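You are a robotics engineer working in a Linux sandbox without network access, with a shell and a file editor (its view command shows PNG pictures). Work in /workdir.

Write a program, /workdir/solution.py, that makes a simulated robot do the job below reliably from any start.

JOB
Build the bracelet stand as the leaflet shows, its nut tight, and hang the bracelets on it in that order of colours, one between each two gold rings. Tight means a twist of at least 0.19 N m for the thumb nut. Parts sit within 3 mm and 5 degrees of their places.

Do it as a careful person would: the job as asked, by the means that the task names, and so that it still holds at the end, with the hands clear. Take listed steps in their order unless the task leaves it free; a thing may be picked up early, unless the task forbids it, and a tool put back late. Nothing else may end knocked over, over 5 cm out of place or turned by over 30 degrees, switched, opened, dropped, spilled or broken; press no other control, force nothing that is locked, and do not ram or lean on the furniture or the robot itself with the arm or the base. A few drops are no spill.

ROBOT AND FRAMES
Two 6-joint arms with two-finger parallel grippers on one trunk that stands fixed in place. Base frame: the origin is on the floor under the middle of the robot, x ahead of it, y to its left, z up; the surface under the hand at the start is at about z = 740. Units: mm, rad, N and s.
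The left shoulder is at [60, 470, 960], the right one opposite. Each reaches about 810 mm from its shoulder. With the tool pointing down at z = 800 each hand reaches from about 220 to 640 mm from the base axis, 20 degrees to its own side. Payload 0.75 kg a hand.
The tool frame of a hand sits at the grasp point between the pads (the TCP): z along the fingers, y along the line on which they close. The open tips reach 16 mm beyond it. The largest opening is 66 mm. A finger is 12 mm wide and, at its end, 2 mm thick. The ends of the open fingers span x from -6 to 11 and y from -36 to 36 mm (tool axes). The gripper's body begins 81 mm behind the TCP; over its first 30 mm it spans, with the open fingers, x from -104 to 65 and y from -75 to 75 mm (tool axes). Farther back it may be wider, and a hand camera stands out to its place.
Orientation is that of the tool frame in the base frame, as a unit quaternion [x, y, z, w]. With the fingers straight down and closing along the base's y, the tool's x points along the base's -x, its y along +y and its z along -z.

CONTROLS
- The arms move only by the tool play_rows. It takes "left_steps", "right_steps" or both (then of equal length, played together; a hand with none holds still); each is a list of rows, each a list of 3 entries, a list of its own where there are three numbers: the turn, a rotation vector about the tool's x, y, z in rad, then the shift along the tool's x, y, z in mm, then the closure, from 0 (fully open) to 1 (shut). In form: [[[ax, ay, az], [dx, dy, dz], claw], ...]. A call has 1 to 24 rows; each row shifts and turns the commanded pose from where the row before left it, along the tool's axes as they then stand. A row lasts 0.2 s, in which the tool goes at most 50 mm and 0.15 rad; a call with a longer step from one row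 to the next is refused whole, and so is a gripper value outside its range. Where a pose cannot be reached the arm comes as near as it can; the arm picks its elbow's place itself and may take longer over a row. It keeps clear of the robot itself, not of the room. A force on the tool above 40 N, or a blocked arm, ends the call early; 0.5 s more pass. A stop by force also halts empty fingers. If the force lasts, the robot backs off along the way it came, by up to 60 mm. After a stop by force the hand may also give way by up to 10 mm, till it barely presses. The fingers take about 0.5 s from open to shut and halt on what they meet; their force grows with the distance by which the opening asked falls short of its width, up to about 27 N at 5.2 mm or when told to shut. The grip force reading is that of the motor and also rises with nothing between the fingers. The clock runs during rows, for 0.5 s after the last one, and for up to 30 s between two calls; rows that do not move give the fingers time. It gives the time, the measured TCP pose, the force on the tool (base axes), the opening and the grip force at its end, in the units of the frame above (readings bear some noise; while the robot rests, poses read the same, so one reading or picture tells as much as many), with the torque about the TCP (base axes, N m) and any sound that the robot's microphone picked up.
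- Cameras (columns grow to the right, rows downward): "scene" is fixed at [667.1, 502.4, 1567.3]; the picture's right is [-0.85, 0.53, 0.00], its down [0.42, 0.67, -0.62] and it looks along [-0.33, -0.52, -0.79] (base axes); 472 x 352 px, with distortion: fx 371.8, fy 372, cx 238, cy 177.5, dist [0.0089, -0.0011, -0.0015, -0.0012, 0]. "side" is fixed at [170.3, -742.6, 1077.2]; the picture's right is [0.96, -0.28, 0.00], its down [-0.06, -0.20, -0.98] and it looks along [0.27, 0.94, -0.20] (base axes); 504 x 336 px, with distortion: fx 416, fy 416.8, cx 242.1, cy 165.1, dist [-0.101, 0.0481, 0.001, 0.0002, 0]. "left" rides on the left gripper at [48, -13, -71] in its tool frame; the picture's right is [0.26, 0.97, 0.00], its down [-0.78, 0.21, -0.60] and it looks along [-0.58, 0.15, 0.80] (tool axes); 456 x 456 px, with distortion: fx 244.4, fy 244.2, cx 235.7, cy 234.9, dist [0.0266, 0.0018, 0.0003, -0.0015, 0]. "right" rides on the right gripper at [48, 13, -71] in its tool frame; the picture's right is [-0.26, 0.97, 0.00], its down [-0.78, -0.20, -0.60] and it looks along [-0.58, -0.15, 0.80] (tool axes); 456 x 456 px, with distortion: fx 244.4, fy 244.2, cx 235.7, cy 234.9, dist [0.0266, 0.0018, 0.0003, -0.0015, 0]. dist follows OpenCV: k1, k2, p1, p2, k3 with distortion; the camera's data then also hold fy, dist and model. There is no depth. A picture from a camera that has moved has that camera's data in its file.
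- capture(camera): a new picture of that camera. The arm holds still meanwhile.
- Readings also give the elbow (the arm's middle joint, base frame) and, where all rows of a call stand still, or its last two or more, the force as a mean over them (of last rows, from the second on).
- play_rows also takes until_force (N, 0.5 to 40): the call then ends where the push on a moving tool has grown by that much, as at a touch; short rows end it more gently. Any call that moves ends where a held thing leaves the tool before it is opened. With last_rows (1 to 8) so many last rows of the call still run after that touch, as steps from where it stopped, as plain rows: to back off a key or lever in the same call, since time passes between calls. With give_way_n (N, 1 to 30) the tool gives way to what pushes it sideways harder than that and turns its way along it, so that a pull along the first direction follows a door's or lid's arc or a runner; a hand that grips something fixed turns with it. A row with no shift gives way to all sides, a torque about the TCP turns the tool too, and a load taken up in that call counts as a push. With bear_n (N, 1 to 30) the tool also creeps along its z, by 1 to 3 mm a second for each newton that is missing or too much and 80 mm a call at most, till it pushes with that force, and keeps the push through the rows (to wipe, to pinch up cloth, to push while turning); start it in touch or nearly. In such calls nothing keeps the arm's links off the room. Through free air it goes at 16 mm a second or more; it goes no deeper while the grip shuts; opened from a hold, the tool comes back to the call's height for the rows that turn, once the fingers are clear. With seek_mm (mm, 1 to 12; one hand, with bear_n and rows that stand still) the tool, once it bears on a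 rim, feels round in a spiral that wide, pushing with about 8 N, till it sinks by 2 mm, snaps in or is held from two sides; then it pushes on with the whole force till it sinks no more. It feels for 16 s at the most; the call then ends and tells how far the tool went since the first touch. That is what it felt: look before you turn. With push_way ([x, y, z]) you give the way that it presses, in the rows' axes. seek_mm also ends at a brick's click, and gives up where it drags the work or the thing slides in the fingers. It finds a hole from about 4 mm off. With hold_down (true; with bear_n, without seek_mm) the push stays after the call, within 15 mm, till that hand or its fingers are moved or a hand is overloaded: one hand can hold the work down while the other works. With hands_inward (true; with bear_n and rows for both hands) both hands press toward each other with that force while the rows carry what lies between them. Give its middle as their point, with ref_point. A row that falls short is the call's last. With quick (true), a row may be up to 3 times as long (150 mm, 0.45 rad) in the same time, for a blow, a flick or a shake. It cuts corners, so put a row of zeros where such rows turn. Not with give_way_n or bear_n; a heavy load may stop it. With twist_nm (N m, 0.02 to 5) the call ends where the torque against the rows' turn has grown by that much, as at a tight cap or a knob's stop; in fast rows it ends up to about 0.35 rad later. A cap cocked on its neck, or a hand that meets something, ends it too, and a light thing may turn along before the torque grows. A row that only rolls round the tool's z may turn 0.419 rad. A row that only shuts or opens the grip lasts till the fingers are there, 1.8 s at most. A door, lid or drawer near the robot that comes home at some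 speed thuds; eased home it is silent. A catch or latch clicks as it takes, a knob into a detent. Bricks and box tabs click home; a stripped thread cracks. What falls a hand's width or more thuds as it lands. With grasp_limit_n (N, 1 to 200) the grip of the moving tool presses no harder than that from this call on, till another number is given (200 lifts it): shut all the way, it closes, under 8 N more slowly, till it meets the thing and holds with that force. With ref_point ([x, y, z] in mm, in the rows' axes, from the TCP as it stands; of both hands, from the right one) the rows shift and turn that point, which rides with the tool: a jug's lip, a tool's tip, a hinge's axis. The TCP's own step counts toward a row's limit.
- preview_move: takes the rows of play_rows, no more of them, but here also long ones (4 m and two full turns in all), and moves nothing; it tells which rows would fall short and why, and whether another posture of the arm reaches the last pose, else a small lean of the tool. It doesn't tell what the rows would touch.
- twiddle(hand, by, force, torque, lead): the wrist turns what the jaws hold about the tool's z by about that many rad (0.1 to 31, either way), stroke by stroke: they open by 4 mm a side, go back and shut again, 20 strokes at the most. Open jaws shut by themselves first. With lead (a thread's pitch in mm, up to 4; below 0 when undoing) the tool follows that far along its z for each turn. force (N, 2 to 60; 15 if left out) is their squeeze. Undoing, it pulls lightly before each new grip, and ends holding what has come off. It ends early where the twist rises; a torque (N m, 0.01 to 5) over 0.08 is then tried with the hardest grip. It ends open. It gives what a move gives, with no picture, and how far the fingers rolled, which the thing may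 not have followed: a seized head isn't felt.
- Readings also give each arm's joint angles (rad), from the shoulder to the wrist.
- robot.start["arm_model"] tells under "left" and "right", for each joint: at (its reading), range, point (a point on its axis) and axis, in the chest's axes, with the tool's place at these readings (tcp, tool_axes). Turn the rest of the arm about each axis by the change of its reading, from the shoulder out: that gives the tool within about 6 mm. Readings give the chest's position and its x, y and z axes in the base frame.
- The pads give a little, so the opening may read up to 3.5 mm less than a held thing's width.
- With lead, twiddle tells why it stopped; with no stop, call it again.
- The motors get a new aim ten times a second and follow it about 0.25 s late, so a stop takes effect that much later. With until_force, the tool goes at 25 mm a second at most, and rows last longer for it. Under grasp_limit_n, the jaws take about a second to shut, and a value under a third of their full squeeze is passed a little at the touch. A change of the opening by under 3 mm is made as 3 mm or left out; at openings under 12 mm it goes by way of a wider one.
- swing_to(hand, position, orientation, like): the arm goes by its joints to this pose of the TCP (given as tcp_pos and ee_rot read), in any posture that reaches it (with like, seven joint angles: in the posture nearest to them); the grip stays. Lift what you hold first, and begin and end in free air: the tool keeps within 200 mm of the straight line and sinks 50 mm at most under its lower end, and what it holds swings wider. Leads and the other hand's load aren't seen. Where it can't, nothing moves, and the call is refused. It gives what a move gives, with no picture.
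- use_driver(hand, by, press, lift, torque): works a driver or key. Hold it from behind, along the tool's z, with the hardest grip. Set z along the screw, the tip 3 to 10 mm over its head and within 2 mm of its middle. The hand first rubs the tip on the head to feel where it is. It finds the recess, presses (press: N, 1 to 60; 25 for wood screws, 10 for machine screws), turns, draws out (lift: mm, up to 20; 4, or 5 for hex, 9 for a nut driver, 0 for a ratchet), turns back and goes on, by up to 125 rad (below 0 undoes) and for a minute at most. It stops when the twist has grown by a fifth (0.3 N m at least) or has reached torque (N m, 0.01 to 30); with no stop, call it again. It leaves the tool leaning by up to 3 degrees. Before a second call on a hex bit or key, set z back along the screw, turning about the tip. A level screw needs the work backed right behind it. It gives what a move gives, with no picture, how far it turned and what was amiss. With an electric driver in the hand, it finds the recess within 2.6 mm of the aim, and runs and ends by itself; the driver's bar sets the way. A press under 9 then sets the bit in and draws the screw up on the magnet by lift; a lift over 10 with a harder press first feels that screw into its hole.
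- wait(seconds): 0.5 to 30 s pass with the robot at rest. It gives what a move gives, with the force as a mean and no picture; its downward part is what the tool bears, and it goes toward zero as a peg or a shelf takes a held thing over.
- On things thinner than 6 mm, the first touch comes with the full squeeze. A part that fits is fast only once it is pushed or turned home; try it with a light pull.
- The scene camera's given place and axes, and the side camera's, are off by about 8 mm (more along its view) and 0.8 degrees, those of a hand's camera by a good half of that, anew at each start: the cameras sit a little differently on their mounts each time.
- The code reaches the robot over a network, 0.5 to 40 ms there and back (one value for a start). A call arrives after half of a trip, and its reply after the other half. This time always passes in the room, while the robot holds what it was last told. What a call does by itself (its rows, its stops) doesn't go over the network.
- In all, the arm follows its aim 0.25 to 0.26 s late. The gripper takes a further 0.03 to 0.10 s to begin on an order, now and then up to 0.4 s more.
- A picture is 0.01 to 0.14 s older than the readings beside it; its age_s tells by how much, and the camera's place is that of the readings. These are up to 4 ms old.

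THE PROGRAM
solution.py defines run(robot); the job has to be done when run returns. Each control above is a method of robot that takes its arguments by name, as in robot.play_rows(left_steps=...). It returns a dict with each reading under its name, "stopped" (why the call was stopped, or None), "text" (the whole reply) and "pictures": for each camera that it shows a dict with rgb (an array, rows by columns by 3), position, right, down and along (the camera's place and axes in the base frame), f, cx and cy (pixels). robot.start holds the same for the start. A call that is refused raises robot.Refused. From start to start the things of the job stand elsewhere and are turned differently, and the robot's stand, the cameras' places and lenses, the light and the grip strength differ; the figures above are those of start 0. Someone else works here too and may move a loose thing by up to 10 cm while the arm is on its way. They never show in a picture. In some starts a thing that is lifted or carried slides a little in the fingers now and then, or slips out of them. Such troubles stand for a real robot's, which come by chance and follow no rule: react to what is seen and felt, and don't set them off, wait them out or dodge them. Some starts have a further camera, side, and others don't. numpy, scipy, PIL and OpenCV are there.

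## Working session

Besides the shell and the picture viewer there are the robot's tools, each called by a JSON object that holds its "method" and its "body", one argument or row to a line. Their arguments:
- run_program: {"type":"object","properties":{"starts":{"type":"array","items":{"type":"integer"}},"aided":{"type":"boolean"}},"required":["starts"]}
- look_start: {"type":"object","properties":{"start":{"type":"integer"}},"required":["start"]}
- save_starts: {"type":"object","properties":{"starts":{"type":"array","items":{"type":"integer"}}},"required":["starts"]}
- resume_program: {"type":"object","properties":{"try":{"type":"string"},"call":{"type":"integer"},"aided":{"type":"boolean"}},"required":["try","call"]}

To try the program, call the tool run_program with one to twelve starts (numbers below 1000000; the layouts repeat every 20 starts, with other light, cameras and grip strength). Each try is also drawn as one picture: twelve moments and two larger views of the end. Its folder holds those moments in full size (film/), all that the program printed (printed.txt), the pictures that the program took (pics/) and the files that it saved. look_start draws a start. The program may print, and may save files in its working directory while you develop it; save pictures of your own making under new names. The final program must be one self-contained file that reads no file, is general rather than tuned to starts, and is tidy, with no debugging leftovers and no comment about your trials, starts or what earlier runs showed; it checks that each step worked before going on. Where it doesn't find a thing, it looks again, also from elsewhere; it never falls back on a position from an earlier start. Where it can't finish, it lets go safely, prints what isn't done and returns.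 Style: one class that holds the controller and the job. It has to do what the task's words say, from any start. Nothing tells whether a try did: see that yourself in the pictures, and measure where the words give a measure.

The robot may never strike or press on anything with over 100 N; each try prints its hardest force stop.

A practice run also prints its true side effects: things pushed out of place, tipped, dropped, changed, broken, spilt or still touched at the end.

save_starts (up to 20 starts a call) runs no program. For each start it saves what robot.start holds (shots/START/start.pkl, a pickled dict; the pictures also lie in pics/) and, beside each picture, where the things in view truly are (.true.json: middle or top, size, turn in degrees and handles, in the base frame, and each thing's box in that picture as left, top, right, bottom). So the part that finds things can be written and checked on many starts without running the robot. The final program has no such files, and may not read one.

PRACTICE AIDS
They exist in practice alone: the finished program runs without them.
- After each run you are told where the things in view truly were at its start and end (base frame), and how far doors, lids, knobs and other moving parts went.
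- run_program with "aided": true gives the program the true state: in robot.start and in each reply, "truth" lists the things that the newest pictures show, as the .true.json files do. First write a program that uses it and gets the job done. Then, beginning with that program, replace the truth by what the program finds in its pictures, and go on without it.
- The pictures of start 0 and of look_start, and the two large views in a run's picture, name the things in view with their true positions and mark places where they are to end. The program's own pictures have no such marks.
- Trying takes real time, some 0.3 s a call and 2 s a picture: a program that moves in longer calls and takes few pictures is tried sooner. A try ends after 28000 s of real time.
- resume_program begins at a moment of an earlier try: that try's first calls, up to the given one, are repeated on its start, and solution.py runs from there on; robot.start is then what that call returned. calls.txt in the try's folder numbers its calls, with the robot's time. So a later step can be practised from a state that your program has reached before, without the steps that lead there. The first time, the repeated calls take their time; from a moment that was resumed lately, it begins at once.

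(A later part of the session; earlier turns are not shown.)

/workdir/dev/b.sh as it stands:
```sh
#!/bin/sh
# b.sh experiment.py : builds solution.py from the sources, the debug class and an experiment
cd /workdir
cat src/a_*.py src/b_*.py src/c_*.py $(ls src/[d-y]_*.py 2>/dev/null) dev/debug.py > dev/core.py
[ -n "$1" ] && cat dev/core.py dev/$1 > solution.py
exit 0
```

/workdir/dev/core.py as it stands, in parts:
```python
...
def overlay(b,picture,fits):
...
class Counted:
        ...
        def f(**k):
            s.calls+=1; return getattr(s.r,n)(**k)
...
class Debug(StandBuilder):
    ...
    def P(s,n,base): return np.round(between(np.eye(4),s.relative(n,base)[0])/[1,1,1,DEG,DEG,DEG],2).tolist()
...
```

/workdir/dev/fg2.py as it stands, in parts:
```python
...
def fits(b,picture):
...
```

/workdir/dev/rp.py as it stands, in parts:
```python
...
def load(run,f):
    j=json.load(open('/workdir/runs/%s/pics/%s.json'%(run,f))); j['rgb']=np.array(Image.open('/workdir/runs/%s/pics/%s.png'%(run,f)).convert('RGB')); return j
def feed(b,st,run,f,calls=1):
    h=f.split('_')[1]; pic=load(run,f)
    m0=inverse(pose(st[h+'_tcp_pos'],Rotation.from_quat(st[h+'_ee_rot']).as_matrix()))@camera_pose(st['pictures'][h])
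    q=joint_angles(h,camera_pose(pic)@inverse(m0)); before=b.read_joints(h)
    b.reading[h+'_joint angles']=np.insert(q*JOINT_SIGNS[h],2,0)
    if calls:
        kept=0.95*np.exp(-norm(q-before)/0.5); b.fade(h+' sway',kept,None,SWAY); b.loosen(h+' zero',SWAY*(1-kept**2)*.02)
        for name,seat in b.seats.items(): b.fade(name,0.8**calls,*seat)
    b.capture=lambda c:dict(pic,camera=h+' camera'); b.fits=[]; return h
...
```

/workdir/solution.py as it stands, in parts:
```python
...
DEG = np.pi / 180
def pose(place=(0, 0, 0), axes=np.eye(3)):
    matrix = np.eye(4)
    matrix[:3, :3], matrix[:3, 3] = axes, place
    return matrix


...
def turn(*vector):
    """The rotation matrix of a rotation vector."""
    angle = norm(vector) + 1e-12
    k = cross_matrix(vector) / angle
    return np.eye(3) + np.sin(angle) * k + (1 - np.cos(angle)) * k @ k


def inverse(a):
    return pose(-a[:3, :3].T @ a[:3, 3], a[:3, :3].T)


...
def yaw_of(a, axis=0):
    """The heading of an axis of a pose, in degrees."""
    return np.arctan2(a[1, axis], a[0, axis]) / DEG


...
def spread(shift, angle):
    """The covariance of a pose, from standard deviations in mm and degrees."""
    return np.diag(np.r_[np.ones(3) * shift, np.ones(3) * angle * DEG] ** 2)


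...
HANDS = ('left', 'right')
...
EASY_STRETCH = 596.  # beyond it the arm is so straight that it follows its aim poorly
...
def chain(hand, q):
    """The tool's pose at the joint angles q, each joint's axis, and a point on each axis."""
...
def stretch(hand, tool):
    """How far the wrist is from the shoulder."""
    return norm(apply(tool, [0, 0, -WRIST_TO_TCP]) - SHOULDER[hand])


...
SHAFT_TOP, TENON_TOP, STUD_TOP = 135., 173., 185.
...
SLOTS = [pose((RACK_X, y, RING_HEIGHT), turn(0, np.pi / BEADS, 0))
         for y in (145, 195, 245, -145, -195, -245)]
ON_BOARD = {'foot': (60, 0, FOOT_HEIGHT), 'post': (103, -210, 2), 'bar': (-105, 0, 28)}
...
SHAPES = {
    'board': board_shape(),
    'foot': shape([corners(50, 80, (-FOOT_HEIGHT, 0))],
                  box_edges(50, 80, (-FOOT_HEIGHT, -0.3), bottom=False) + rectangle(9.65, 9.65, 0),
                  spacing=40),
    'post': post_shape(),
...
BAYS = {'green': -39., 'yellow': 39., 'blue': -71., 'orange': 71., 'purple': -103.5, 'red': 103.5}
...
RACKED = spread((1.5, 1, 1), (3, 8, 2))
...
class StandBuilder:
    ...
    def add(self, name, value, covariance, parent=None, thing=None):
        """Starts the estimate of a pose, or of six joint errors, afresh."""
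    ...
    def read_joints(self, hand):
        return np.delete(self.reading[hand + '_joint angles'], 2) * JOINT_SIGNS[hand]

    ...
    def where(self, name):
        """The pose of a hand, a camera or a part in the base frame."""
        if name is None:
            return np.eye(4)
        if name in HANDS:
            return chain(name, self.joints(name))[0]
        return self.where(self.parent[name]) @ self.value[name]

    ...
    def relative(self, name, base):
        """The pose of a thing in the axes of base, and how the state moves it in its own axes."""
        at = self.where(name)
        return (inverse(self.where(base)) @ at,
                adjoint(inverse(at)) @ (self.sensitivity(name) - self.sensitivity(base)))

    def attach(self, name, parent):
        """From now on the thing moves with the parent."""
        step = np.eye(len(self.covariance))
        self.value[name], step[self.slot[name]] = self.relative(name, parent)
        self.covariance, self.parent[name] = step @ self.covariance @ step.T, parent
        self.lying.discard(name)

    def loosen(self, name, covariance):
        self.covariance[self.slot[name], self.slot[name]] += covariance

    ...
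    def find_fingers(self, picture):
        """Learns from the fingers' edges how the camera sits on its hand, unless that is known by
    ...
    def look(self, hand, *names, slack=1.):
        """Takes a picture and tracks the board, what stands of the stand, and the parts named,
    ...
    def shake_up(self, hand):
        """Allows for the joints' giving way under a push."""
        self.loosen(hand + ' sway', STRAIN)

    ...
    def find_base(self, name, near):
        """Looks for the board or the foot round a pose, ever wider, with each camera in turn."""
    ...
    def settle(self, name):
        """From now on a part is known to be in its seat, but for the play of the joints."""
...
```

View /workdir/v/a.png

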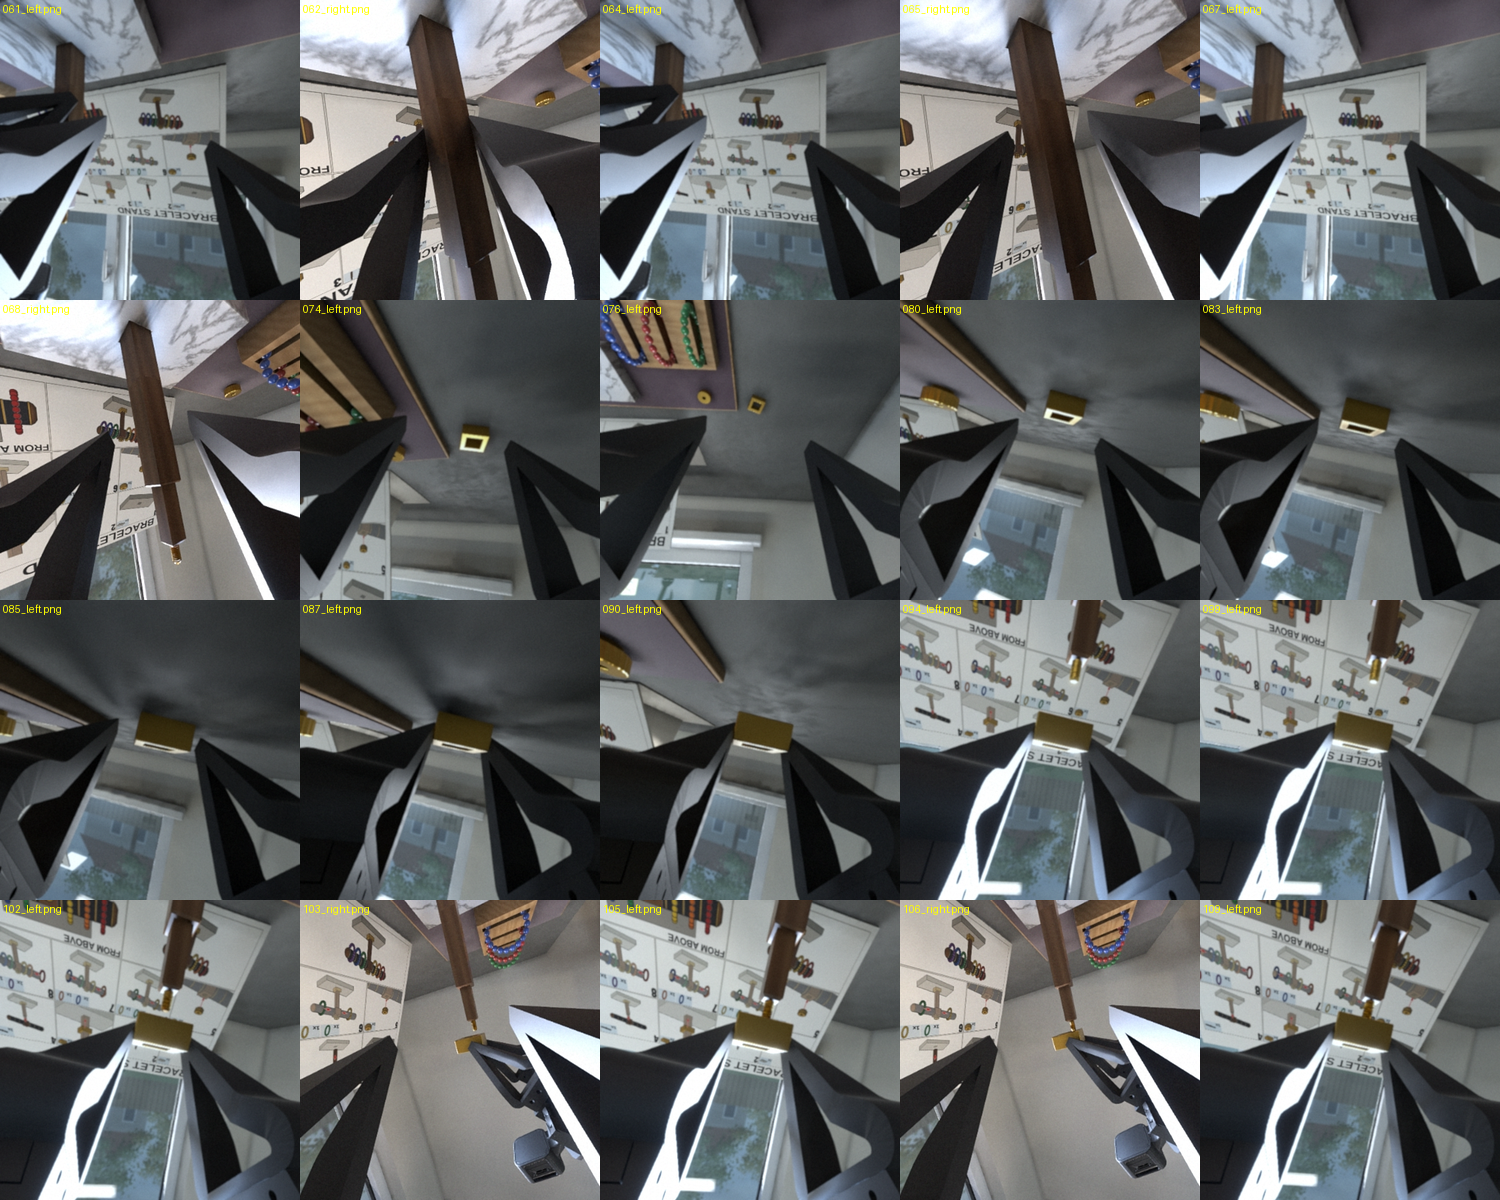

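```bash
cd /workdir && sh dev/b.sh >/dev/null 2>&1; cmp solution.py v/final_079.py; cat > dev/rp10.py <<'E'
from rp import *
import glob
run='080_start405'
st=pickle.load(open('/workdir/shots/405/start.pkl','rb'))
FS=[f.split('/')[-1][:-4] for f in sorted(glob.glob('/workdir/runs/%s/pics/*.png'%run))]
b=Debug(SimpleNamespace(start=st)); b.reading=dict(st); b.flush=lambda:0; b.note=lambda *a:0
for h in HANDS: b.find_fingers(dict(st['pictures'][h],camera=h+' camera'))
b.capture=lambda c:dict(load(run,'003_scene'),camera='scene camera'); b.find_base('board',b.site)
for name,place in ON_BOARD.items(): b.add(name,pose(place),spread((1,1,.2),(.3,.3,1)),'board',SHAPES[name])
for name,slot in zip(BAYS,SLOTS): b.add(name,slot,RACKED,'board',SHAPES[name])
ims=[]
def step(f,slack,names=('sleeve',),calls=1,loud=True):
    h=feed(b,st,run,f,calls); r=b.look(h,*names,slack=slack); fits=dict(b.fits)
    if names and loud:
        at=b.relative('sleeve','post')[0]
        print(f[:5],r['sleeve'],'in post',at[:3,3].round(1),'axis',(at[:2,2]/DEG).round(1),'yaw',round((yaw_of(at)+45)%90-45,1),'in hand',b.value['sleeve'][:3,3].round(1),'read',chain('left',b.read_joints('left'))[0][:3,3].round(1),'stretch',round(stretch('left',b.where('left'))),b.P('post','foot')[3:],' '.join('%s:%.2f/%d'%(n[:3],f.share,f.count) for n,f in fits.items() if f))
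        ims.append(cv2.resize(overlay(b,b.picture,b.fits)[150:650,250:750],(400,400),interpolation=cv2.INTER_AREA))
F={int(f.split('_')[0]):f for f in FS}
for k in sorted(F):
    if 7<=k<32: step(F[k],1,()); b.find_fingers(b.picture)
b.settle('post')
for k in (67,68): step(F[k],1,())
b.add('sleeve',inverse(b.where('board'))@pose((564,356,748),turn(0,0,64*DEG)),spread((8,8,3),(1,1,3)),'board',SHAPES['sleeve']); b.value['sleeve'][:3,3]=(29,321,-4)
for k in (74,76): step(F[k],3)
b.reading['left_gripper_width']=52
for k in (80,83,85): step(F[k],1)
b.reading['left_gripper_width']=31; b.shake_up('left'); b.attach('sleeve','left'); b.loosen('sleeve',spread(1,160/SHAPES['sleeve'].size))
step(F[87],1); b.shake_up('left'); step(F[90],3); step(F[94],3); ims=[]
feed(b,st,run,F[100],1)
for k in sorted(F):
    if 99<=k<208: step(F[k],3 if k<101 else .5,calls=int('left' in F[k] and k>99))
cv2.imwrite('/workdir/v/a.png',np.vstack([np.hstack(ims[i:i+4]) for i in (0,4,8)]+[np.hstack(ims[-4:])])[...,::-1])
print(STUD_TOP,TENON_TOP,SHAFT_TOP,EASY_STRETCH)
E
cd dev && time python rp10.py | cut -c1-210
```

```text
074_l False in post [-32.6 321.   -9.9] axis [0.3 0. ] yaw -25.0 in hand [ 29. 321.  -4.] read [561.  375.4 825.7] stretch 460 [0.02, -0.11, -0.22] boa:0.86/90 sle:0.12/6
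076_l False in post [-32.3 321.1 -10. ] axis [0.3 0. ] yaw -25.0 in hand [ 29. 321.  -4.] read [ 527.3  384.7 1013.4] stretch 509 [0.02, -0.1, -0.18] boa:0.80/118 foo:0.83/30 sle:0.02/1
080_l False in post [-32.1 321.1 -10. ] axis [0.2 0. ] yaw -25.0 in hand [ 29. 321.  -4.] read [620.8 386.5 800.1] stretch 414 [0.02, -0.08, -0.14] boa:0.72/63 sle:0.07/5
083_l False in post [-32.  321.1 -10. ] axis [0.2 0. ] yaw -25.1 in hand [ 29. 321.  -4.] read [641.8 379.9 784.6] stretch 437 [0.01, -0.07, -0.11] boa:0.75/49 sle:0.07/4
085_l False in post [-31.9 321.1 -10. ] axis [0.2 0. ] yaw -25.1 in hand [ 29. 321.  -4.] read [660.8 373.8 768.3] stretch 459 [0.01, -0.05, -0.09] boa:0.85/28 sle:0.18/9
087_l True in post [-32.7 320.5   6.9] axis [11.3 -4.3] yaw -29.8 in hand [ 41.9 -46.8 -58.2] read [661.2 373.1 768.4] stretch 459 [0.01, -0.04, -0.07] boa:0.86/43 sle:0.66/28
090_l None in post [-32.3 320.   50.2] axis [11.4 -4.5] yaw -30.3 in hand [ 41.9 -46.8 -58.2] read [659.7 370.  810.3] stretch 455 [0.01, -0.03, -0.06] boa:0.77/35 sle:0.37/10
094_l True in post [-78.5 -48.4 232. ] axis [10.8 -2.2] yaw -7.2 in hand [ 41.4 -45.1 -58.8] read [599.   45.  981.6] stretch 603 [-0.44, 0.76, 0.56] pos:0.49/30 sle:0.62/10
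099_l None in post [-78.7 -48.1 231.8] axis [10.8 -2.2] yaw -7.3 in hand [ 41.4 -45.1 -58.8] read [599.1  45.3 981.5] stretch 602 [-0.45, 0.8, 0.6] pos:0.49/29 sle:0.34/10
100_r None in post [-75.8 -47.3 232.7] axis [11.8 -1.7] yaw -7.2 in hand [ 41.4 -45.2 -58.8] read [599.1  45.3 981.5] stretch 602 [-0.02, -0.05, 0.41] boa:0.79/92 foo:0.95/32 pos:0.72/65
102_l None in post [-76.2 -48.  216.2] axis [12.1 -0.8] yaw -5.5 in hand [ 41.4 -45.2 -58.8] read [597.1  47.3 964.4] stretch 599 [-0.05, -0.05, -0.03] pos:0.50/43 sle:0.24/6
103_r None in post [-76.4 -47.8 216.3] axis [12.1 -0.7] yaw -5.5 in hand [ 41.4 -45.2 -58.8] read [597.1  47.3 964.4] stretch 599 [0.04, -0.03, -0.0] boa:0.78/89 foo:0.96/31 pos:0.71/66
105_l False in post [-76.8 -47.9 210. ] axis [10.5  0.8] yaw -5.9 in hand [ 41.4 -45.2 -58.8] read [598.3  44.9 958.9] stretch 595 [0.61, 0.19, 0.05] pos:0.47/42 sle:0.12/3
106_r None in post [-77.6 -47.7 210.1] axis [10.3  0.9] yaw -6.1 in hand [ 41.4 -45.2 -58.8] read [598.3  44.9 958.9] stretch 595 [0.67, 0.37, 0.19] boa:0.80/91 foo:0.93/30 pos:0.72/67
109_l False in post [-77.5 -46.7 208.2] axis [8.5 2. ] yaw -6.5 in hand [ 41.4 -45.2 -58.8] read [601.5  41.3 958.6] stretch 596 [1.74, 0.99, 0.17] pos:0.52/49 sle:0.19/4
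110_r None in post [-78.9 -46.6 208.1] axis [8.1 2. ] yaw -6.7 in hand [ 41.4 -45.2 -58.8] read [601.5  41.3 958.6] stretch 596 [1.78, 1.4, 0.25] boa:0.80/90 foo:0.95/31 pos:0.74/67Traceback (most recent call last):
  File "/workdir/dev/rp10.py", line 31, in <module>
    if 99<=k<208: step(F[k],3 if k<101 else .5,calls=int('left' in F[k] and k>99))
                  ~~~~^^^^^^^^^^^^^^^^^^^^^^^^^^^^^^^^^^^^^^^^^^^^^^^^^^^^^^^^^^^^
  File "/workdir/dev/rp10.py", line 13, in step
    h=feed(b,st,run,f,calls); r=b.look(h,*names,slack=slack); fits=dict(b.fits)
  File "/workdir/dev/rp.py", line 10, in feed
    b.reading[h+'_joint angles']=np.insert(q*JOINT_SIGNS[h],2,0)
                                           ~^~~~~~~~~~~~~~~
TypeError: unsupported operand type(s) for *: 'NoneType' and 'int'

real	0m14.962s
user	0m27.949s
sys	0m0.363s
```

```bash
cd /workdir && grep -n "def joint_angles" -A48 src/a_geometry.py; grep -n "STRETCH =" src/*; sed -i 's|^for k in (74,76): step(F\[k\],3)|step(F[76],3,()); print(b.spot(b.picture,"sleeve"))|' dev/rp10.py && sed -i 's|q=joint_angles(h,camera_pose(pic)@inverse(m0));|q=reaching(h,camera_pose(pic)@inverse(m0));|' dev/rp.py && cd dev && time python rp10.py 2>&1 | cut -c1-210 | head -30
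```

```text
147:def joint_angles(hand, tool):
148-    """The joint angles for a tool pose, or None. The wrist always bends the same way, because the
149-    arm cannot be led through the posture in which it is straight."""
150-    wrist = apply(tool, [0, 0, -WRIST_TO_TCP]) - SHOULDER[hand]
151-    span, upper = norm(wrist), norm(UPPER_ARM)
152-    if not 150 < span < 603:
153-        return None
154-    waist, lean = np.arctan2(wrist[1], wrist[0]), np.arccos(wrist[2] / span)
155-    shoulder = (lean - np.arccos((upper ** 2 + span ** 2 - FOREARM ** 2) / (2 * upper * span))
156-                - np.arctan2(UPPER_ARM[0], UPPER_ARM[2]))
157-    forearm = lean + np.arccos((FOREARM ** 2 + span ** 2 - upper ** 2) / (2 * FOREARM * span))
158-    rest = (turn(0, 0, waist) @ turn(0, forearm, 0)).T @ tool[:3, :3]
159-    q = np.array([waist, shoulder, forearm - shoulder, np.arctan2(rest[1, 2], rest[0, 2]),
160-                  np.arccos(np.clip(rest[2, 2], -1, 1)), np.arctan2(rest[2, 1], -rest[2, 0])])
161-    return q if np.all((JOINT_LOW < q) & (q < JOINT_HIGH)) else None
162-
163-
164-def spare_angle(q):
165-    """How far the joints keep from their limits."""
166-    return np.minimum(q - JOINT_LOW, JOINT_HIGH - q).min()
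167-
168-
169-def reaching(hand, tool):
170-    """Joint angles that bring the fingertips to their place in a tool pose. Where the arm is a
171-    little too short for it, the tool leans."""
172-    for _ in range(3):
173-        wrist = -PINCH - WRIST_TO_TCP * UP
174-        lever = np.cross(wrist, unit(apply(inverse(tool), SHOULDER[hand]) - PINCH - wrist))
175-        angle = np.clip((stretch(hand, tool) - 602) / (norm(lever) + 1), 0, 3 * DEG)
176-        tool = tool @ pose(PINCH, turn(*unit(lever) * angle)) @ pose(-PINCH)
177-    q = joint_angles(hand, tool)
178-    if q is None:
179-        raise RuntimeError('a place is out of reach')
180-    return q
181-
182-
183-def weight_torques(hand, q):
184-    """About what the arm's own weight asks of each joint (N m)."""
185-    tool, axes, points = chain(hand, q)
186-    shoulder, elbow, wrist = points[1:4]
187-    links = ((0.8, 0.3 * shoulder + 0.7 * elbow, 2), (0.75, 0.45 * elbow + 0.55 * wrist, 3),
188-             (0.95, apply(tool, [-12, 0, -125]), 6))
189-    torques = np.zeros(6)
190-    for mass, centre, joints in links:
191-        lever = centre - points[:joints]
192-        torques[:joints] += 9.81e-3 * mass * (lever[:, 0] * axes[:joints, 1]
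193-                                              - lever[:, 1] * axes[:joints, 0])
194-    return torques
195-
src/a_geometry.py:118:EASY_STRETCH = 596.  # beyond it the arm is so straight that it follows its aim poorly
True
080_l True in post [ 61.7 335.1 -10.6] axis [0.4 0.3] yaw -21.7 in hand [122.9 334.6  -4. ] read [620.8 386.5 800.1] stretch 413 [0.02, -0.12, -0.19] boa:0.63/60 sle:0.67/35
083_l True in post [ 61.7 335.1 -10.4] axis [0.4 0.3] yaw -21.9 in hand [122.7 334.6  -3.8] read [641.8 379.9 784.6] stretch 436 [0.02, -0.09, -0.15] boa:0.66/44 sle:0.66/36
085_l None in post [ 61.9 335.1 -10.3] axis [0.4 0.3] yaw -21.9 in hand [122.7 334.6  -3.8] read [660.8 373.8 768.3] stretch 458 [0.01, -0.08, -0.12] boa:0.84/28 sle:0.41/21
087_l True in post [ 62.2 334.1 -10. ] axis [0.7 1.1] yaw -21.8 in hand [ 3.8  5.3 15.2] read [661.2 373.1 768.4] stretch 459 [0.01, -0.06, -0.09] boa:0.83/42 sle:0.47/20
090_l True in post [ 62.9 333.8  33.2] axis [0.7 1.5] yaw -22.8 in hand [ 4.1  5.1 15.1] read [659.7 370.  810.3] stretch 455 [0.01, -0.05, -0.08] boa:0.63/35 sle:0.62/25
094_l True in post [  6.7   3.9 221.2] axis [-1. -0.] yaw -0.4 in hand [ 4.2  5.1 14.8] read [599.   45.1 981.5] stretch 602 [0.02, -0.28, 0.36] pos:0.53/28 sle:0.57/25
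099_l True in post [  6.8   4.1 221.1] axis [-0.8 -0.1] yaw -0.8 in hand [ 4.3  5.  14.6] read [599.1  45.3 981.4] stretch 602 [0.0, -0.33, 0.5] pos:0.50/26 sle:0.62/27
100_r None in post [  6.2   3.8 221.3] axis [-1.3 -0.5] yaw -0.3 in hand [ 4.3  5.  14.7] read [599.1  45.3 981.4] stretch 602 [-0.26, -0.01, 0.02] boa:0.80/92 foo:0.95/31 pos:0.72/67 sle:0.40/18
102_l True in post [  1.6   4.9 201. ] axis [-0.7  0. ] yaw 0.9 in hand [ 4.4  5.  14.4] read [597.1  47.3 964.4] stretch 598 [-0.2, 0.32, -0.14] pos:0.53/45 sle:0.48/21
103_r True in post [  4.4   5.3 199.6] axis [-0.4 -0.2] yaw 1.0 in hand [ 4.2  5.1 14.9] read [597.1  47.3 964.4] stretch 598 [-0.41, 0.15, -0.09] boa:0.81/93 foo:0.96/31 pos:0.69/64 sle:0.56/18
105_l True in post [  3.    4.3 194.5] axis [-2.6  1.5] yaw 0.7 in hand [ 4.3  5.2 14.8] read [598.3  44.9 958.9] stretch 595 [0.28, 0.75, -0.17] pos:0.54/47 sle:0.48/22
106_r True in post [  4.    4.4 194. ] axis [-2.2  1.5] yaw 0.5 in hand [ 4.2  5.2 14.9] read [598.3  44.9 958.9] stretch 595 [0.25, 0.56, 0.05] boa:0.77/88 foo:0.93/31 pos:0.71/66 sle:0.60/17
109_l True in post [  4.2   4.5 194.1] axis [-4.3  2.8] yaw 0.1 in hand [ 4.2  5.2 14.9] read [601.5  41.3 958.6] stretch 596 [1.42, 1.4, -0.04] pos:0.54/47 sle:0.45/20
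110_r True in post [  3.7   4.4 194.2] axis [-4.3  2.7] yaw -0.0 in hand [ 4.2  5.2 14.9] read [601.5  41.3 958.6] stretch 596 [1.32, 1.6, 0.16] boa:0.76/87 foo:0.95/31 pos:0.74/70 sle:0.65/19
112_l True in post [ -0.5   2.2 152.4] axis [0.  0.2] yaw 4.0 in hand [-5.1  5.6  8.3] read [597.4  37.1 905.8] stretch 602 [2.68, 2.01, -0.21] boa:0.90/15 foo:0.86/54 pos:0.69/85 sle:0.82/27
113_r None in post [ -2.    1.9 152.9] axis [-0.4  0.1] yaw 3.8 in hand [-5.1  5.6  8.3] read [597.4  37.1 905.8] stretch 602 [2.59, 2.6, -0.06] boa:0.84/94 foo:0.92/30 pos:0.85/53 sle:0.02/0
115_l True in post [ -2.8   1.9 155.1] axis [-0.4  0.4] yaw 7.3 in hand [-4.9  5.6  7.8] read [596.8  37.4 908.3] stretch 602 [2.27, 2.32, -0.03] boa:0.81/38 foo:0.90/53 pos:0.68/81 sle:0.67/40
116_r None in post [ -2.6   1.9 155.1] axis [-0.4  0.4] yaw 7.2 in hand [-4.9  5.6  7.8] read [596.8  37.4 908.3] stretch 602 [2.27, 2.3, 0.07] boa:0.81/90 foo:0.93/30 pos:0.87/54 sle:0.01/0
119_l True in post [ -1.3   2.1 149. ] axis [-1.8 -0.1] yaw 8.9 in hand [-3.5  5.4  7.1] read [600.1  38.3 902.5] stretch 602 [2.35, 2.49, -0.14] boa:0.92/16 foo:0.81/50 pos:0.64/82 sle:0.61/38
120_r None in post [ -2.6   1.8 149.2] axis [-2.2 -0.2] yaw 8.7 in hand [-3.5  5.4  7.1] read [600.1  38.3 902.5] stretch 602 [2.29, 3.01, 0.07] boa:0.81/90 foo:0.96/30 pos:0.87/52 sle:0.31/5
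122_l True in post [ -3.3   1.9 151. ] axis [-0.9 -0.8] yaw 9.9 in hand [-3.2  5.3  6.8] read [597.2  39.5 904.5] stretch 602 [1.73, 2.03, 0.18] boa:0.91/18 foo:0.79/49 pos:0.68/85 sle:0.60/41
123_r None in post [ -2.6   2.  150.9] axis [-0.7 -0.8] yaw 9.9 in hand [-3.2  5.3  6.8] read [597.2  39.5 904.5] stretch 602 [1.78, 1.8, 0.21] boa:0.80/89 foo:0.95/31 pos:0.90/52 sle:0.14/2
125_l True in post [ -4.    1.8 148.8] axis [-4.4 -1.4] yaw 11.9 in hand [-3.   5.3  6.5] read [594.9  41.1 901.9] stretch 597 [1.6, 1.12, 0.46] boa:0.95/18 foo:0.93/45 pos:0.67/87 sle:0.61/41
126_r None in post [ -3.    2.  148.6] axis [-4.1 -1.3] yaw 11.8 in hand [-3.   5.3  6.5] read [594.9  41.1 901.9] stretch 597 [1.68, 0.79, 0.51] boa:0.82/92 foo:0.96/31 pos:0.87/54 sle:0.38/6
129_l True in post [ -3.9   1.9 147.9] axis [-7.6 -1.6] yaw 12.6 in hand [-2.9  5.2  6.4] read [593.6  42.8 901. ] stretch 591 [1.28, 0.26, 0.34] boa:0.96/16 foo:0.94/33 pos:0.70/86 sle:0.55/37
130_r None in post [ -3.3   2.1 147.8] axis [-7.3 -1.5] yaw 12.5 in hand [-2.9  5.2  6.4] read [593.6  42.8 901. ] stretch 591 [1.35, 0.01, 0.4] boa:0.82/94 foo:0.97/31 pos:0.89/55 sle:0.06/0
132_l True in post [ -3.7   2.  147.5] axis [-8.8 -1.6] yaw 12.4 in hand [-2.9  5.2  6.3] read [593.1  44.7 900.9] stretch 586 [0.81, -0.28, 0.1] boa:0.94/14 foo:0.93/32 pos:0.64/80 sle:0.54/36
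133_r None in post [ -3.2   2.2 147.5] axis [-8.7 -1.5] yaw 12.3 in hand [-2.9  5.2  6.3] read [593.1  44.7 900.9] stretch 586 [0.86, -0.43, 0.16] boa:0.82/93 foo:0.97/31 pos:0.81/50 sle:0.09/1
135_l True in post [ -3.4   2.2 147.4] axis [-10.   -0.7] yaw 11.2 in hand [-2.8  5.2  6.3] read [593.4  45.4 901. ] stretch 580 [0.7, -0.5, 0.07] foo:0.93/33 pos:0.73/90 sle:0.51/34
real	0m16.554s
user	0m31.526s
sys	0m0.539s
```

```bash
cd /workdir/dev && echo "print(b.value['left camera'][:3,3],b.value['right camera'][:3,3])" >> rp10.py && sed -i 's|\[150:650,250:750\],(400,400)|[(230 if k>110 and h=="right" else 290):(230 if k>110 and h=="right" else 290)+270,350:620],(400,400)|; s|^def step(f,slack,names=(.sleeve.,),calls=1,loud=True):|&\n    k=int(f.split("_")[0])|' rp10.py && python rp10.py 2>&1 | cut -c1-210 | tail -12; grep -n "def sleeve_shape" -A14 ../src/a_geometry.py
```

```text
194_l True in post [ -4.4   0.6 151.9] axis [-0.   0.7] yaw 2.0 in hand [0.2 4.1 7.7] read [593.9  41.9 908.9] stretch 579 [1.88, 0.32, 0.12] foo:0.96/24 pos:0.75/87 sle:0.64/20
195_r True in post [ -3.5   0.8 151.9] axis [0.3 0.8] yaw 1.8 in hand [0.1 4.1 7.7] read [593.9  41.9 908.9] stretch 579 [1.89, 0.03, 0.18] boa:0.84/96 foo:0.95/32 pos:0.83/54 sle:0.65/13
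197_l True in post [ -7.2   0.5 144.3] axis [-0.2  0.5] yaw 1.7 in hand [0.1 4.  7.7] read [590.8  41.9 901.7] stretch 576 [1.95, 0.11, 0.05] foo:0.95/33 pos:0.77/93 sle:0.55/36
198_r True in post [ -6.9   0.6 144.2] axis [-0.   0.5] yaw 1.7 in hand [0.1 4.  7.7] read [590.8  41.9 901.7] stretch 576 [2.0, -0.0, 0.09] boa:0.85/96 foo:0.96/32 pos:0.83/54 sle:0.71/9
200_l True in post [ -6.    0.5 151.6] axis [-0.4  0.7] yaw 1.7 in hand [0.1 4.  7.6] read [592.2  41.6 909. ] stretch 577 [1.97, 0.23, 0.02] foo:0.93/23 pos:0.71/83 sle:0.61/21
201_r True in post [ -5.4   0.6 151.5] axis [-0.1  0.7] yaw 1.7 in hand [0.1 4.  7.6] read [592.2  41.6 909. ] stretch 577 [1.97, 0.04, 0.03] boa:0.84/95 foo:0.96/32 pos:0.83/55 sle:0.69/10
203_l True in post [ -5.5   1.3 148. ] axis [-0.3  0.4] yaw 1.6 in hand [0.1 3.9 7.6] read [592.4  43.  905.5] stretch 576 [1.86, 0.07, 0.09] foo:0.94/30 pos:0.74/88 sle:0.58/20
204_r True in post [ -5.4   1.4 147.9] axis [-0.2  0.4] yaw 1.6 in hand [0.1 3.9 7.6] read [592.4  43.  905.5] stretch 576 [1.88, 0.02, 0.1] boa:0.84/95 foo:0.97/31 pos:0.82/53 sle:0.73/9
206_l True in post [ -4.6   0.8 144.1] axis [-1.   0.5] yaw 1.4 in hand [0.1 3.9 7.6] read [594.2  42.4 901.1] stretch 576 [2.06, 0.36, 0.02] foo:0.94/30 pos:0.81/92 sle:0.56/19
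207_r True in post [ -5.9   0.6 143.9] axis [-1.5  0.4] yaw 1.5 in hand [0.1 3.9 7.5] read [594.2  42.4 901.1] stretch 576 [1.97, 0.89, 0.06] boa:0.85/97 foo:0.96/32 pos:0.82/52 sle:0.71/8
185.0 173.0 135.0 596.0
[ 53.3 -15.6 -73.6] [ 43.2  14.3 -64. ]
342:def sleeve_shape():
343-    walls = [(16, (9.6, 16), 8), (16, (-16, -9.6), 8), ((9.6, 16), 16, 8), ((-16, -9.6), 16, 8)]
344-    return shape([corners(*wall) for wall in walls],
345-                 box_edges(15.6, 15.6, 7.8) + rectangle(9.6, 9.6, 7.8) + rectangle(9.6, 9.6, -7.8))
346-
347-
348-def post_shape():
349-    shaft, tenon = (9, 9, (0, SHAFT_TOP)), (6, 6, (SHAFT_TOP, TENON_TOP))
350-    edges = box_edges(*shaft) + box_edges(*tenon, bottom=False)
351-    edges += outline(circle(2.8, 2, STUD_TOP, 6))
352-    return shape([corners(*shaft), corners(*tenon), drum(3, 2, TENON_TOP, STUD_TOP)], edges,
353-                 [((0, 0, TENON_TOP), (0, 0, STUD_TOP), 3)])
354-
355-
356-def nut_shape():
```

View /workdir/v/a.png

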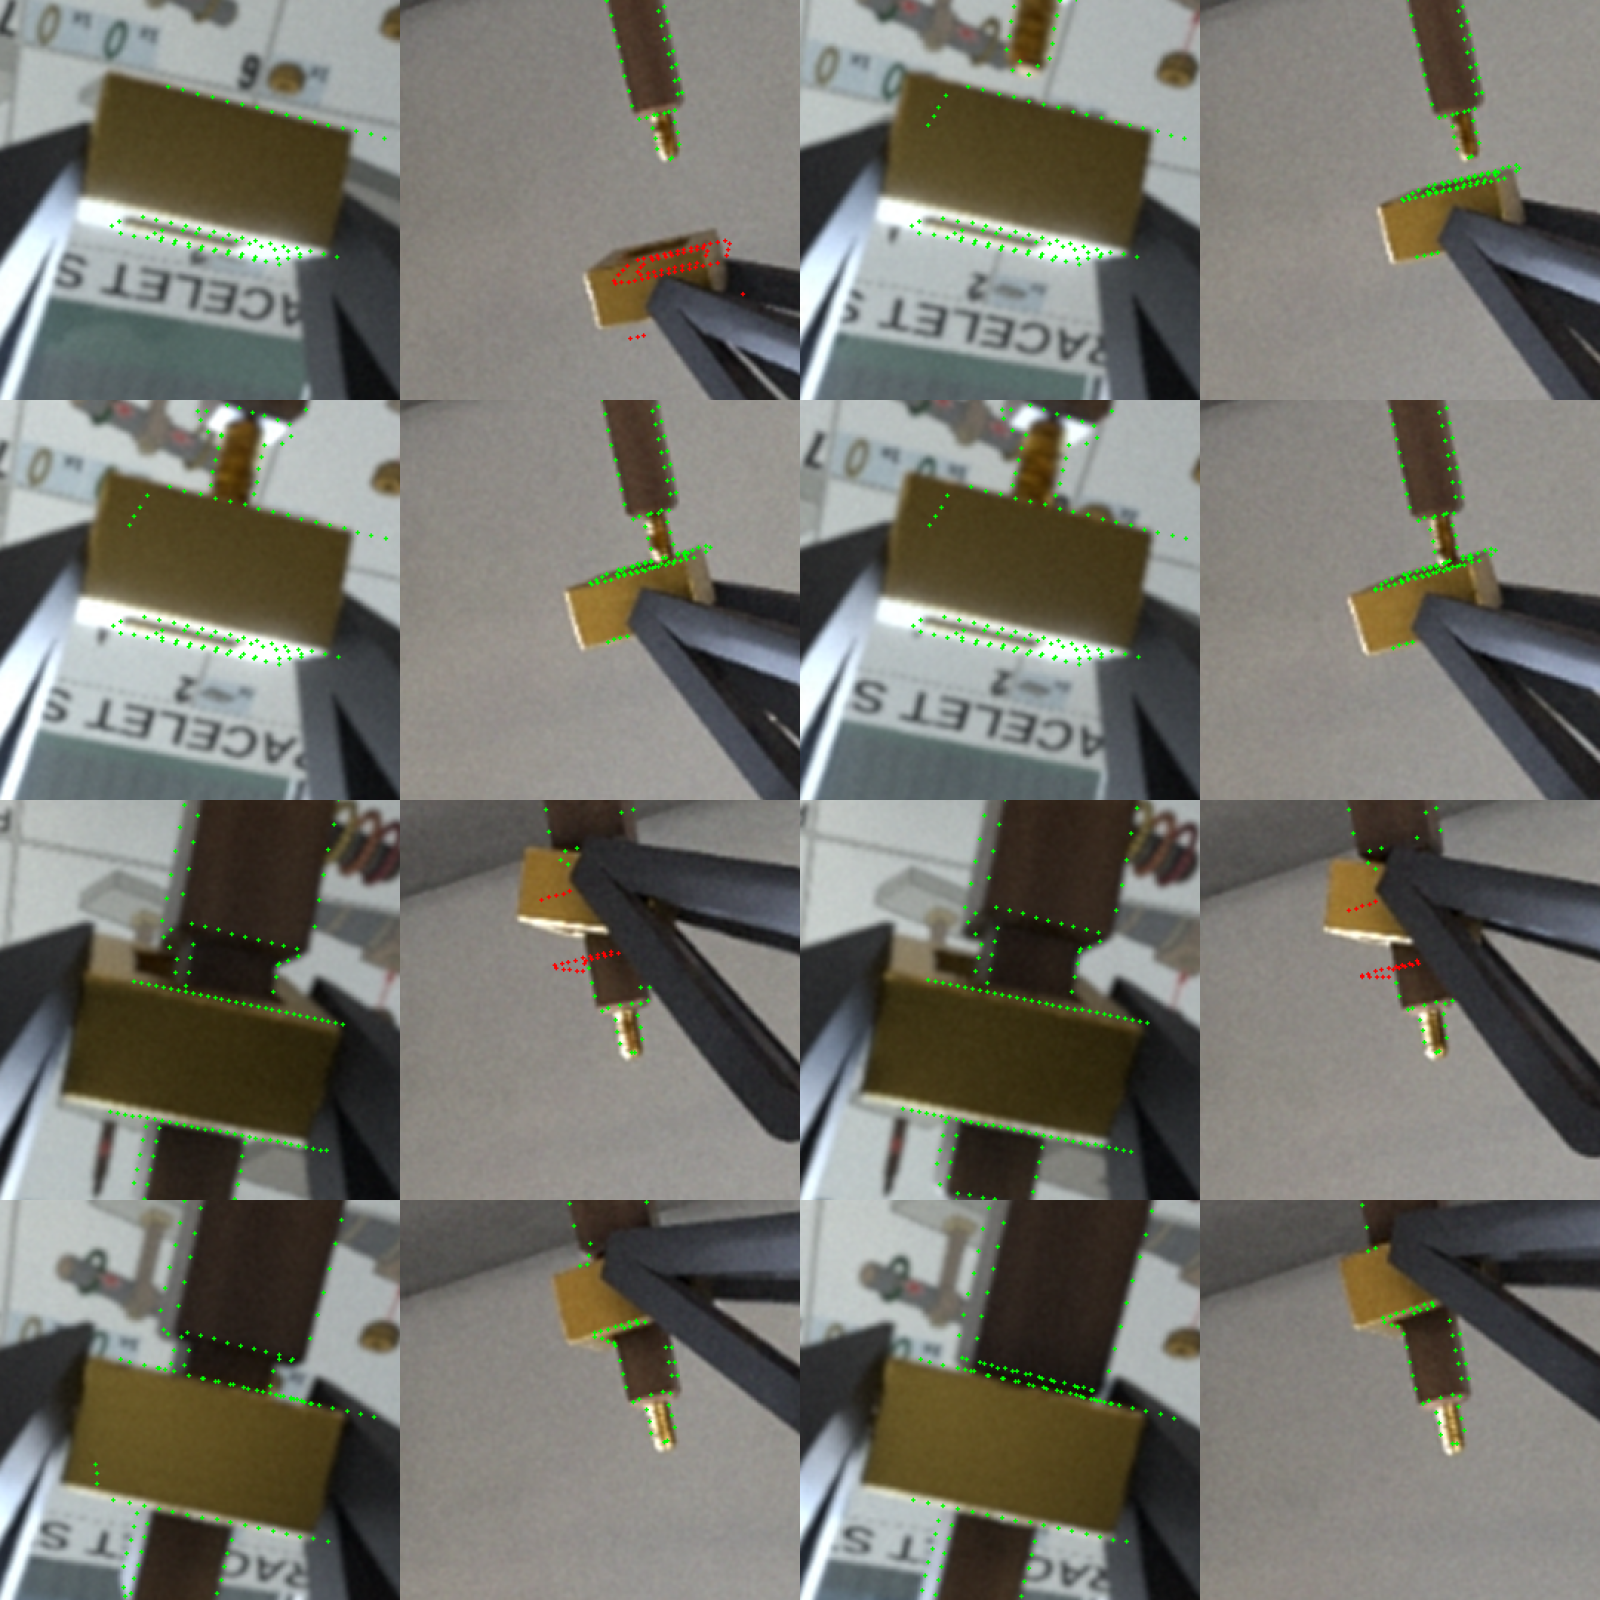

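```bash
cd /workdir/dev && sed -i "s|b.attach('sleeve','left'); |&b.value['sleeve'][1,3]=0; |" rp10.py && python rp10.py 2>&1 | cut -c1-200 | sed 's/ in post//; s/in hand/H/; s/stretch/s/; s/boa:[^ ]* //; s/foo:[^ ]* //' | awk 'NR<26 || NR%4==0'
```

```text
True
080_l True [ 61.7 335.1 -10.6] axis [0.4 0.3] yaw -21.7 H [122.9 334.6  -4. ] read [620.8 386.5 800.1] s 413 [0.02, -0.12, -0.19] sle:0.67/35
083_l True [ 61.7 335.1 -10.4] axis [0.4 0.3] yaw -21.9 H [122.7 334.6  -3.8] read [641.8 379.9 784.6] s 436 [0.02, -0.09, -0.15] sle:0.66/36
085_l None [ 61.9 335.1 -10.3] axis [0.4 0.3] yaw -21.9 H [122.7 334.6  -3.8] read [660.8 373.8 768.3] s 458 [0.01, -0.08, -0.12] sle:0.41/21
087_l True [ 60.2 328.3 -10.4] axis [-0.   0.6] yaw -22.3 H [ 3.7 -0.5 16. ] read [661.2 373.1 768.4] s 458 [0.01, -0.06, -0.09] sle:0.58/29
090_l True [ 61.1 328.4  32.9] axis [0.2 0.7] yaw -22.9 H [ 3.8 -0.4 15.9] read [659.7 370.  810.3] s 455 [0.01, -0.05, -0.08] sle:0.77/39
094_l True [  7.8  -1.5 220.9] axis [-1.4 -1. ] yaw 0.1 H [ 3.8 -0.3 15.9] read [599.   45.1 981.5] s 602 [0.01, -0.27, 0.34] pos:0.53/28 sle:0.71/37
099_l True [  8.3  -1.2 220.7] axis [-1.5 -1. ] yaw -0.0 H [ 3.7 -0.3 16. ] read [599.1  45.3 981.4] s 602 [-0.01, -0.33, 0.45] pos:0.50/26 sle:0.72/38
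100_r True [  9.7  -1.3 216.1] axis [-0.3 -1.6] yaw -1.1 H [ 6.4 -0.2 20. ] read [599.1  45.3 981.4] s 602 [-0.3, -0.02, -0.03] pos:0.72/67 sle:0.60/26
102_l True [  7.2   0.1 200.4] axis [ 1.4 -1.8] yaw 0.6 H [ 4.7 -0.1 16.8] read [597.1  47.3 964.4] s 598 [-0.48, 0.14, -0.36] pos:0.44/37 sle:0.62/45
103_r True [  7.7  -0.  199.8] axis [ 1.2 -1.9] yaw 0.5 H [ 4.8 -0.2 16.6] read [597.1  47.3 964.4] s 598 [-0.66, 0.08, -0.19] pos:0.68/62 sle:0.57/16
105_l True [  3.4  -1.7 193.6] axis [-1.2  0. ] yaw 0.9 H [ 4.6 -0.5 16.6] read [598.3  44.9 958.9] s 595 [0.02, 1.4, -0.48] pos:0.50/43 sle:0.55/39
106_r True [  5.5  -1.3 193.1] axis [-1.   0.4] yaw 0.5 H [ 4.5 -0.4 16.5] read [598.3  44.9 958.9] s 595 [0.28, 0.52, -0.01] pos:0.68/63 sle:0.61/15
109_l True [  5.5  -1.3 193.3] axis [-3.   1.8] yaw 0.8 H [ 4.3 -0.4 16.5] read [601.5  41.3 958.6] s 596 [1.42, 1.46, -0.23] pos:0.52/46 sle:0.55/40
110_r True [  5.   -1.3 193.7] axis [-3.3  1.9] yaw 0.4 H [ 4.3 -0.4 16.5] read [601.5  41.3 958.6] s 596 [1.45, 1.54, 0.13] pos:0.73/69 sle:0.65/16
112_l True [  1.4  -3.5 149.6] axis [ 2.7 -0.2] yaw -0.1 H [-3.4 -0.4 11.1] read [597.4  37.1 905.8] s 602 [2.75, 1.66, -0.06] pos:0.63/73 sle:0.68/23
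113_r True [ -3.5  -4.1 147.5] axis [ 8.2 -0.7] yaw -4.3 H [ 0.  -0.5 10.3] read [597.4  37.1 905.8] s 602 [2.61, 2.55, 0.04] pos:0.87/52 sle:0.56/14
115_l True [ -3.7  -4.2 150.6] axis [11.6 -0.5] yaw -1.3 H [-0.5 -0.7  8.9] read [596.8  37.4 908.3] s 602 [2.29, 2.19, -0.05] pos:0.68/82 sle:0.55/17
116_r True [ -3.5  -4.2 150.2] axis [13.5 -0.4] yaw -1.3 H [-0.5 -0.7  9.7] read [596.8  37.4 908.3] s 602 [2.25, 2.3, 0.05] pos:0.89/54 sle:0.48/7
119_l True [ -0.6  -3.9 145. ] axis [13.  -0.6] yaw -0.8 H [-0.5 -0.7  9.4] read [600.1  38.3 902.5] s 602 [2.35, 2.42, -0.17] pos:0.67/85 sle:0.60/20
120_r True [ -2.2  -4.2 145.6] axis [11.4 -0.8] yaw -1.2 H [-0.5 -0.7  9. ] read [600.1  38.3 902.5] s 602 [2.23, 3.05, 0.07] pos:0.86/52 sle:0.63/10
122_l True [ -2.6  -4.  147.4] axis [12.6 -1.1] yaw -0.1 H [-0.5 -0.7  8.8] read [597.2  39.5 904.5] s 602 [1.7, 2.06, 0.2] pos:0.68/85 sle:0.63/22
123_r True [ -2.   -3.9 147.5] axis [12.2 -1.1] yaw -0.3 H [-0.6 -0.7  8.7] read [597.2  39.5 904.5] s 602 [1.71, 1.85, 0.28] pos:0.89/53 sle:0.63/10
125_l True [ -3.   -4.  145.3] axis [ 8.5 -1.2] yaw 1.9 H [-0.5 -0.7  8.5] read [594.9  41.1 901.9] s 597 [1.57, 1.16, 0.47] pos:0.68/87 sle:0.60/41
126_r True [ -2.   -3.7 145.3] axis [ 8.7 -1.2] yaw 2.1 H [-0.5 -0.6  8.6] read [594.9  41.1 901.9] s 597 [1.62, 0.84, 0.56] pos:0.86/53 sle:0.56/10
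132_l True [ -2.4  -3.5 144.1] axis [ 3.5 -1.1] yaw 3.8 H [-0.4 -0.4  8.5] read [593.1  44.7 900.9] s 586 [0.78, -0.24, 0.1] pos:0.64/79 sle:0.56/18
138_l True [ -5.1  -3.7 145.6] axis [ 2.5 -0.3] yaw 3.0 H [-0.3 -0.3  8.4] read [591.3  45.  902.6] s 580 [0.62, -0.18, 0.23] pos:0.66/80 sle:0.60/17
145_l True [ -5.4  -3.6 144.4] axis [ 1. -0.] yaw 2.4 H [-0.3 -0.2  8.3] read [591.8  44.2 901.3] s 576 [1.09, -0.11, 0.0] pos:0.79/89 sle:0.57/16
152_l True [ -4.4  -3.3 143.6] axis [ 0.8 -0.4] yaw 2.0 H [-0.2 -0.1  8.2] read [593.1  41.5 900.8] s 581 [2.18, 0.1, 0.14] pos:0.81/93 sle:0.52/15
158_l True [ -4.2  -3.5 150.4] axis [1.3 0.5] yaw 2.3 H [-0.2 -0.   8.1] read [594.8  41.1 907.3] s 583 [2.03, 0.78, 0.05] pos:0.65/79 sle:0.52/15
165_l True [ -4.4  -3.1 143.8] axis [-0.1  0.1] yaw 1.6 H [-0.2 -0.   8.1] read [594.8  41.6 901.1] s 580 [2.26, 0.76, 0.22] pos:0.82/93 sle:0.53/15
171_l True [ -6.7  -3.6 149.9] axis [ 0.3 -0.1] yaw 2.2 H [-0.1  0.   8. ] read [594.  41. 907.] s 583 [2.0, 1.44, 0.09] pos:0.66/77 sle:0.55/16
177_l True [ -5.6  -3.5 146.8] axis [ 0.8 -0.3] yaw 2.0 H [-0.1  0.1  7.9] read [595.5  41.4 903.6] s 584 [1.92, 1.58, 0.09] pos:0.71/85 sle:0.60/17
184_l True [ -5.2  -3.5 145.8] axis [ 0.9 -0.5] yaw 1.8 H [-0.1  0.1  7.9] read [592.7  42.  902.7] s 579 [1.79, 0.2, 0.12] pos:0.69/83 sle:0.59/17
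190_l True [ -5.2  -3.2 144.3] axis [-0.6 -0.4] yaw 2.0 H [-0.1  0.1  7.9] read [593.   43.4 901.2] s 576 [1.59, 0.06, -0.08] pos:0.80/92 sle:0.62/18
197_l True [ -7.4  -3.6 144.6] axis [ 0.1 -0. ] yaw 1.7 H [-0.1  0.1  7.8] read [590.8  41.9 901.7] s 576 [1.91, 0.06, 0.02] pos:0.76/91 sle:0.58/17
203_l True [ -5.9  -2.7 148.2] axis [-0.1 -0. ] yaw 1.8 H [-0.1  0.1  7.8] read [592.4  43.  905.5] s 576 [1.84, 0.05, 0.04] pos:0.73/86 sle:0.63/18
185.0 173.0 135.0 596.0
```

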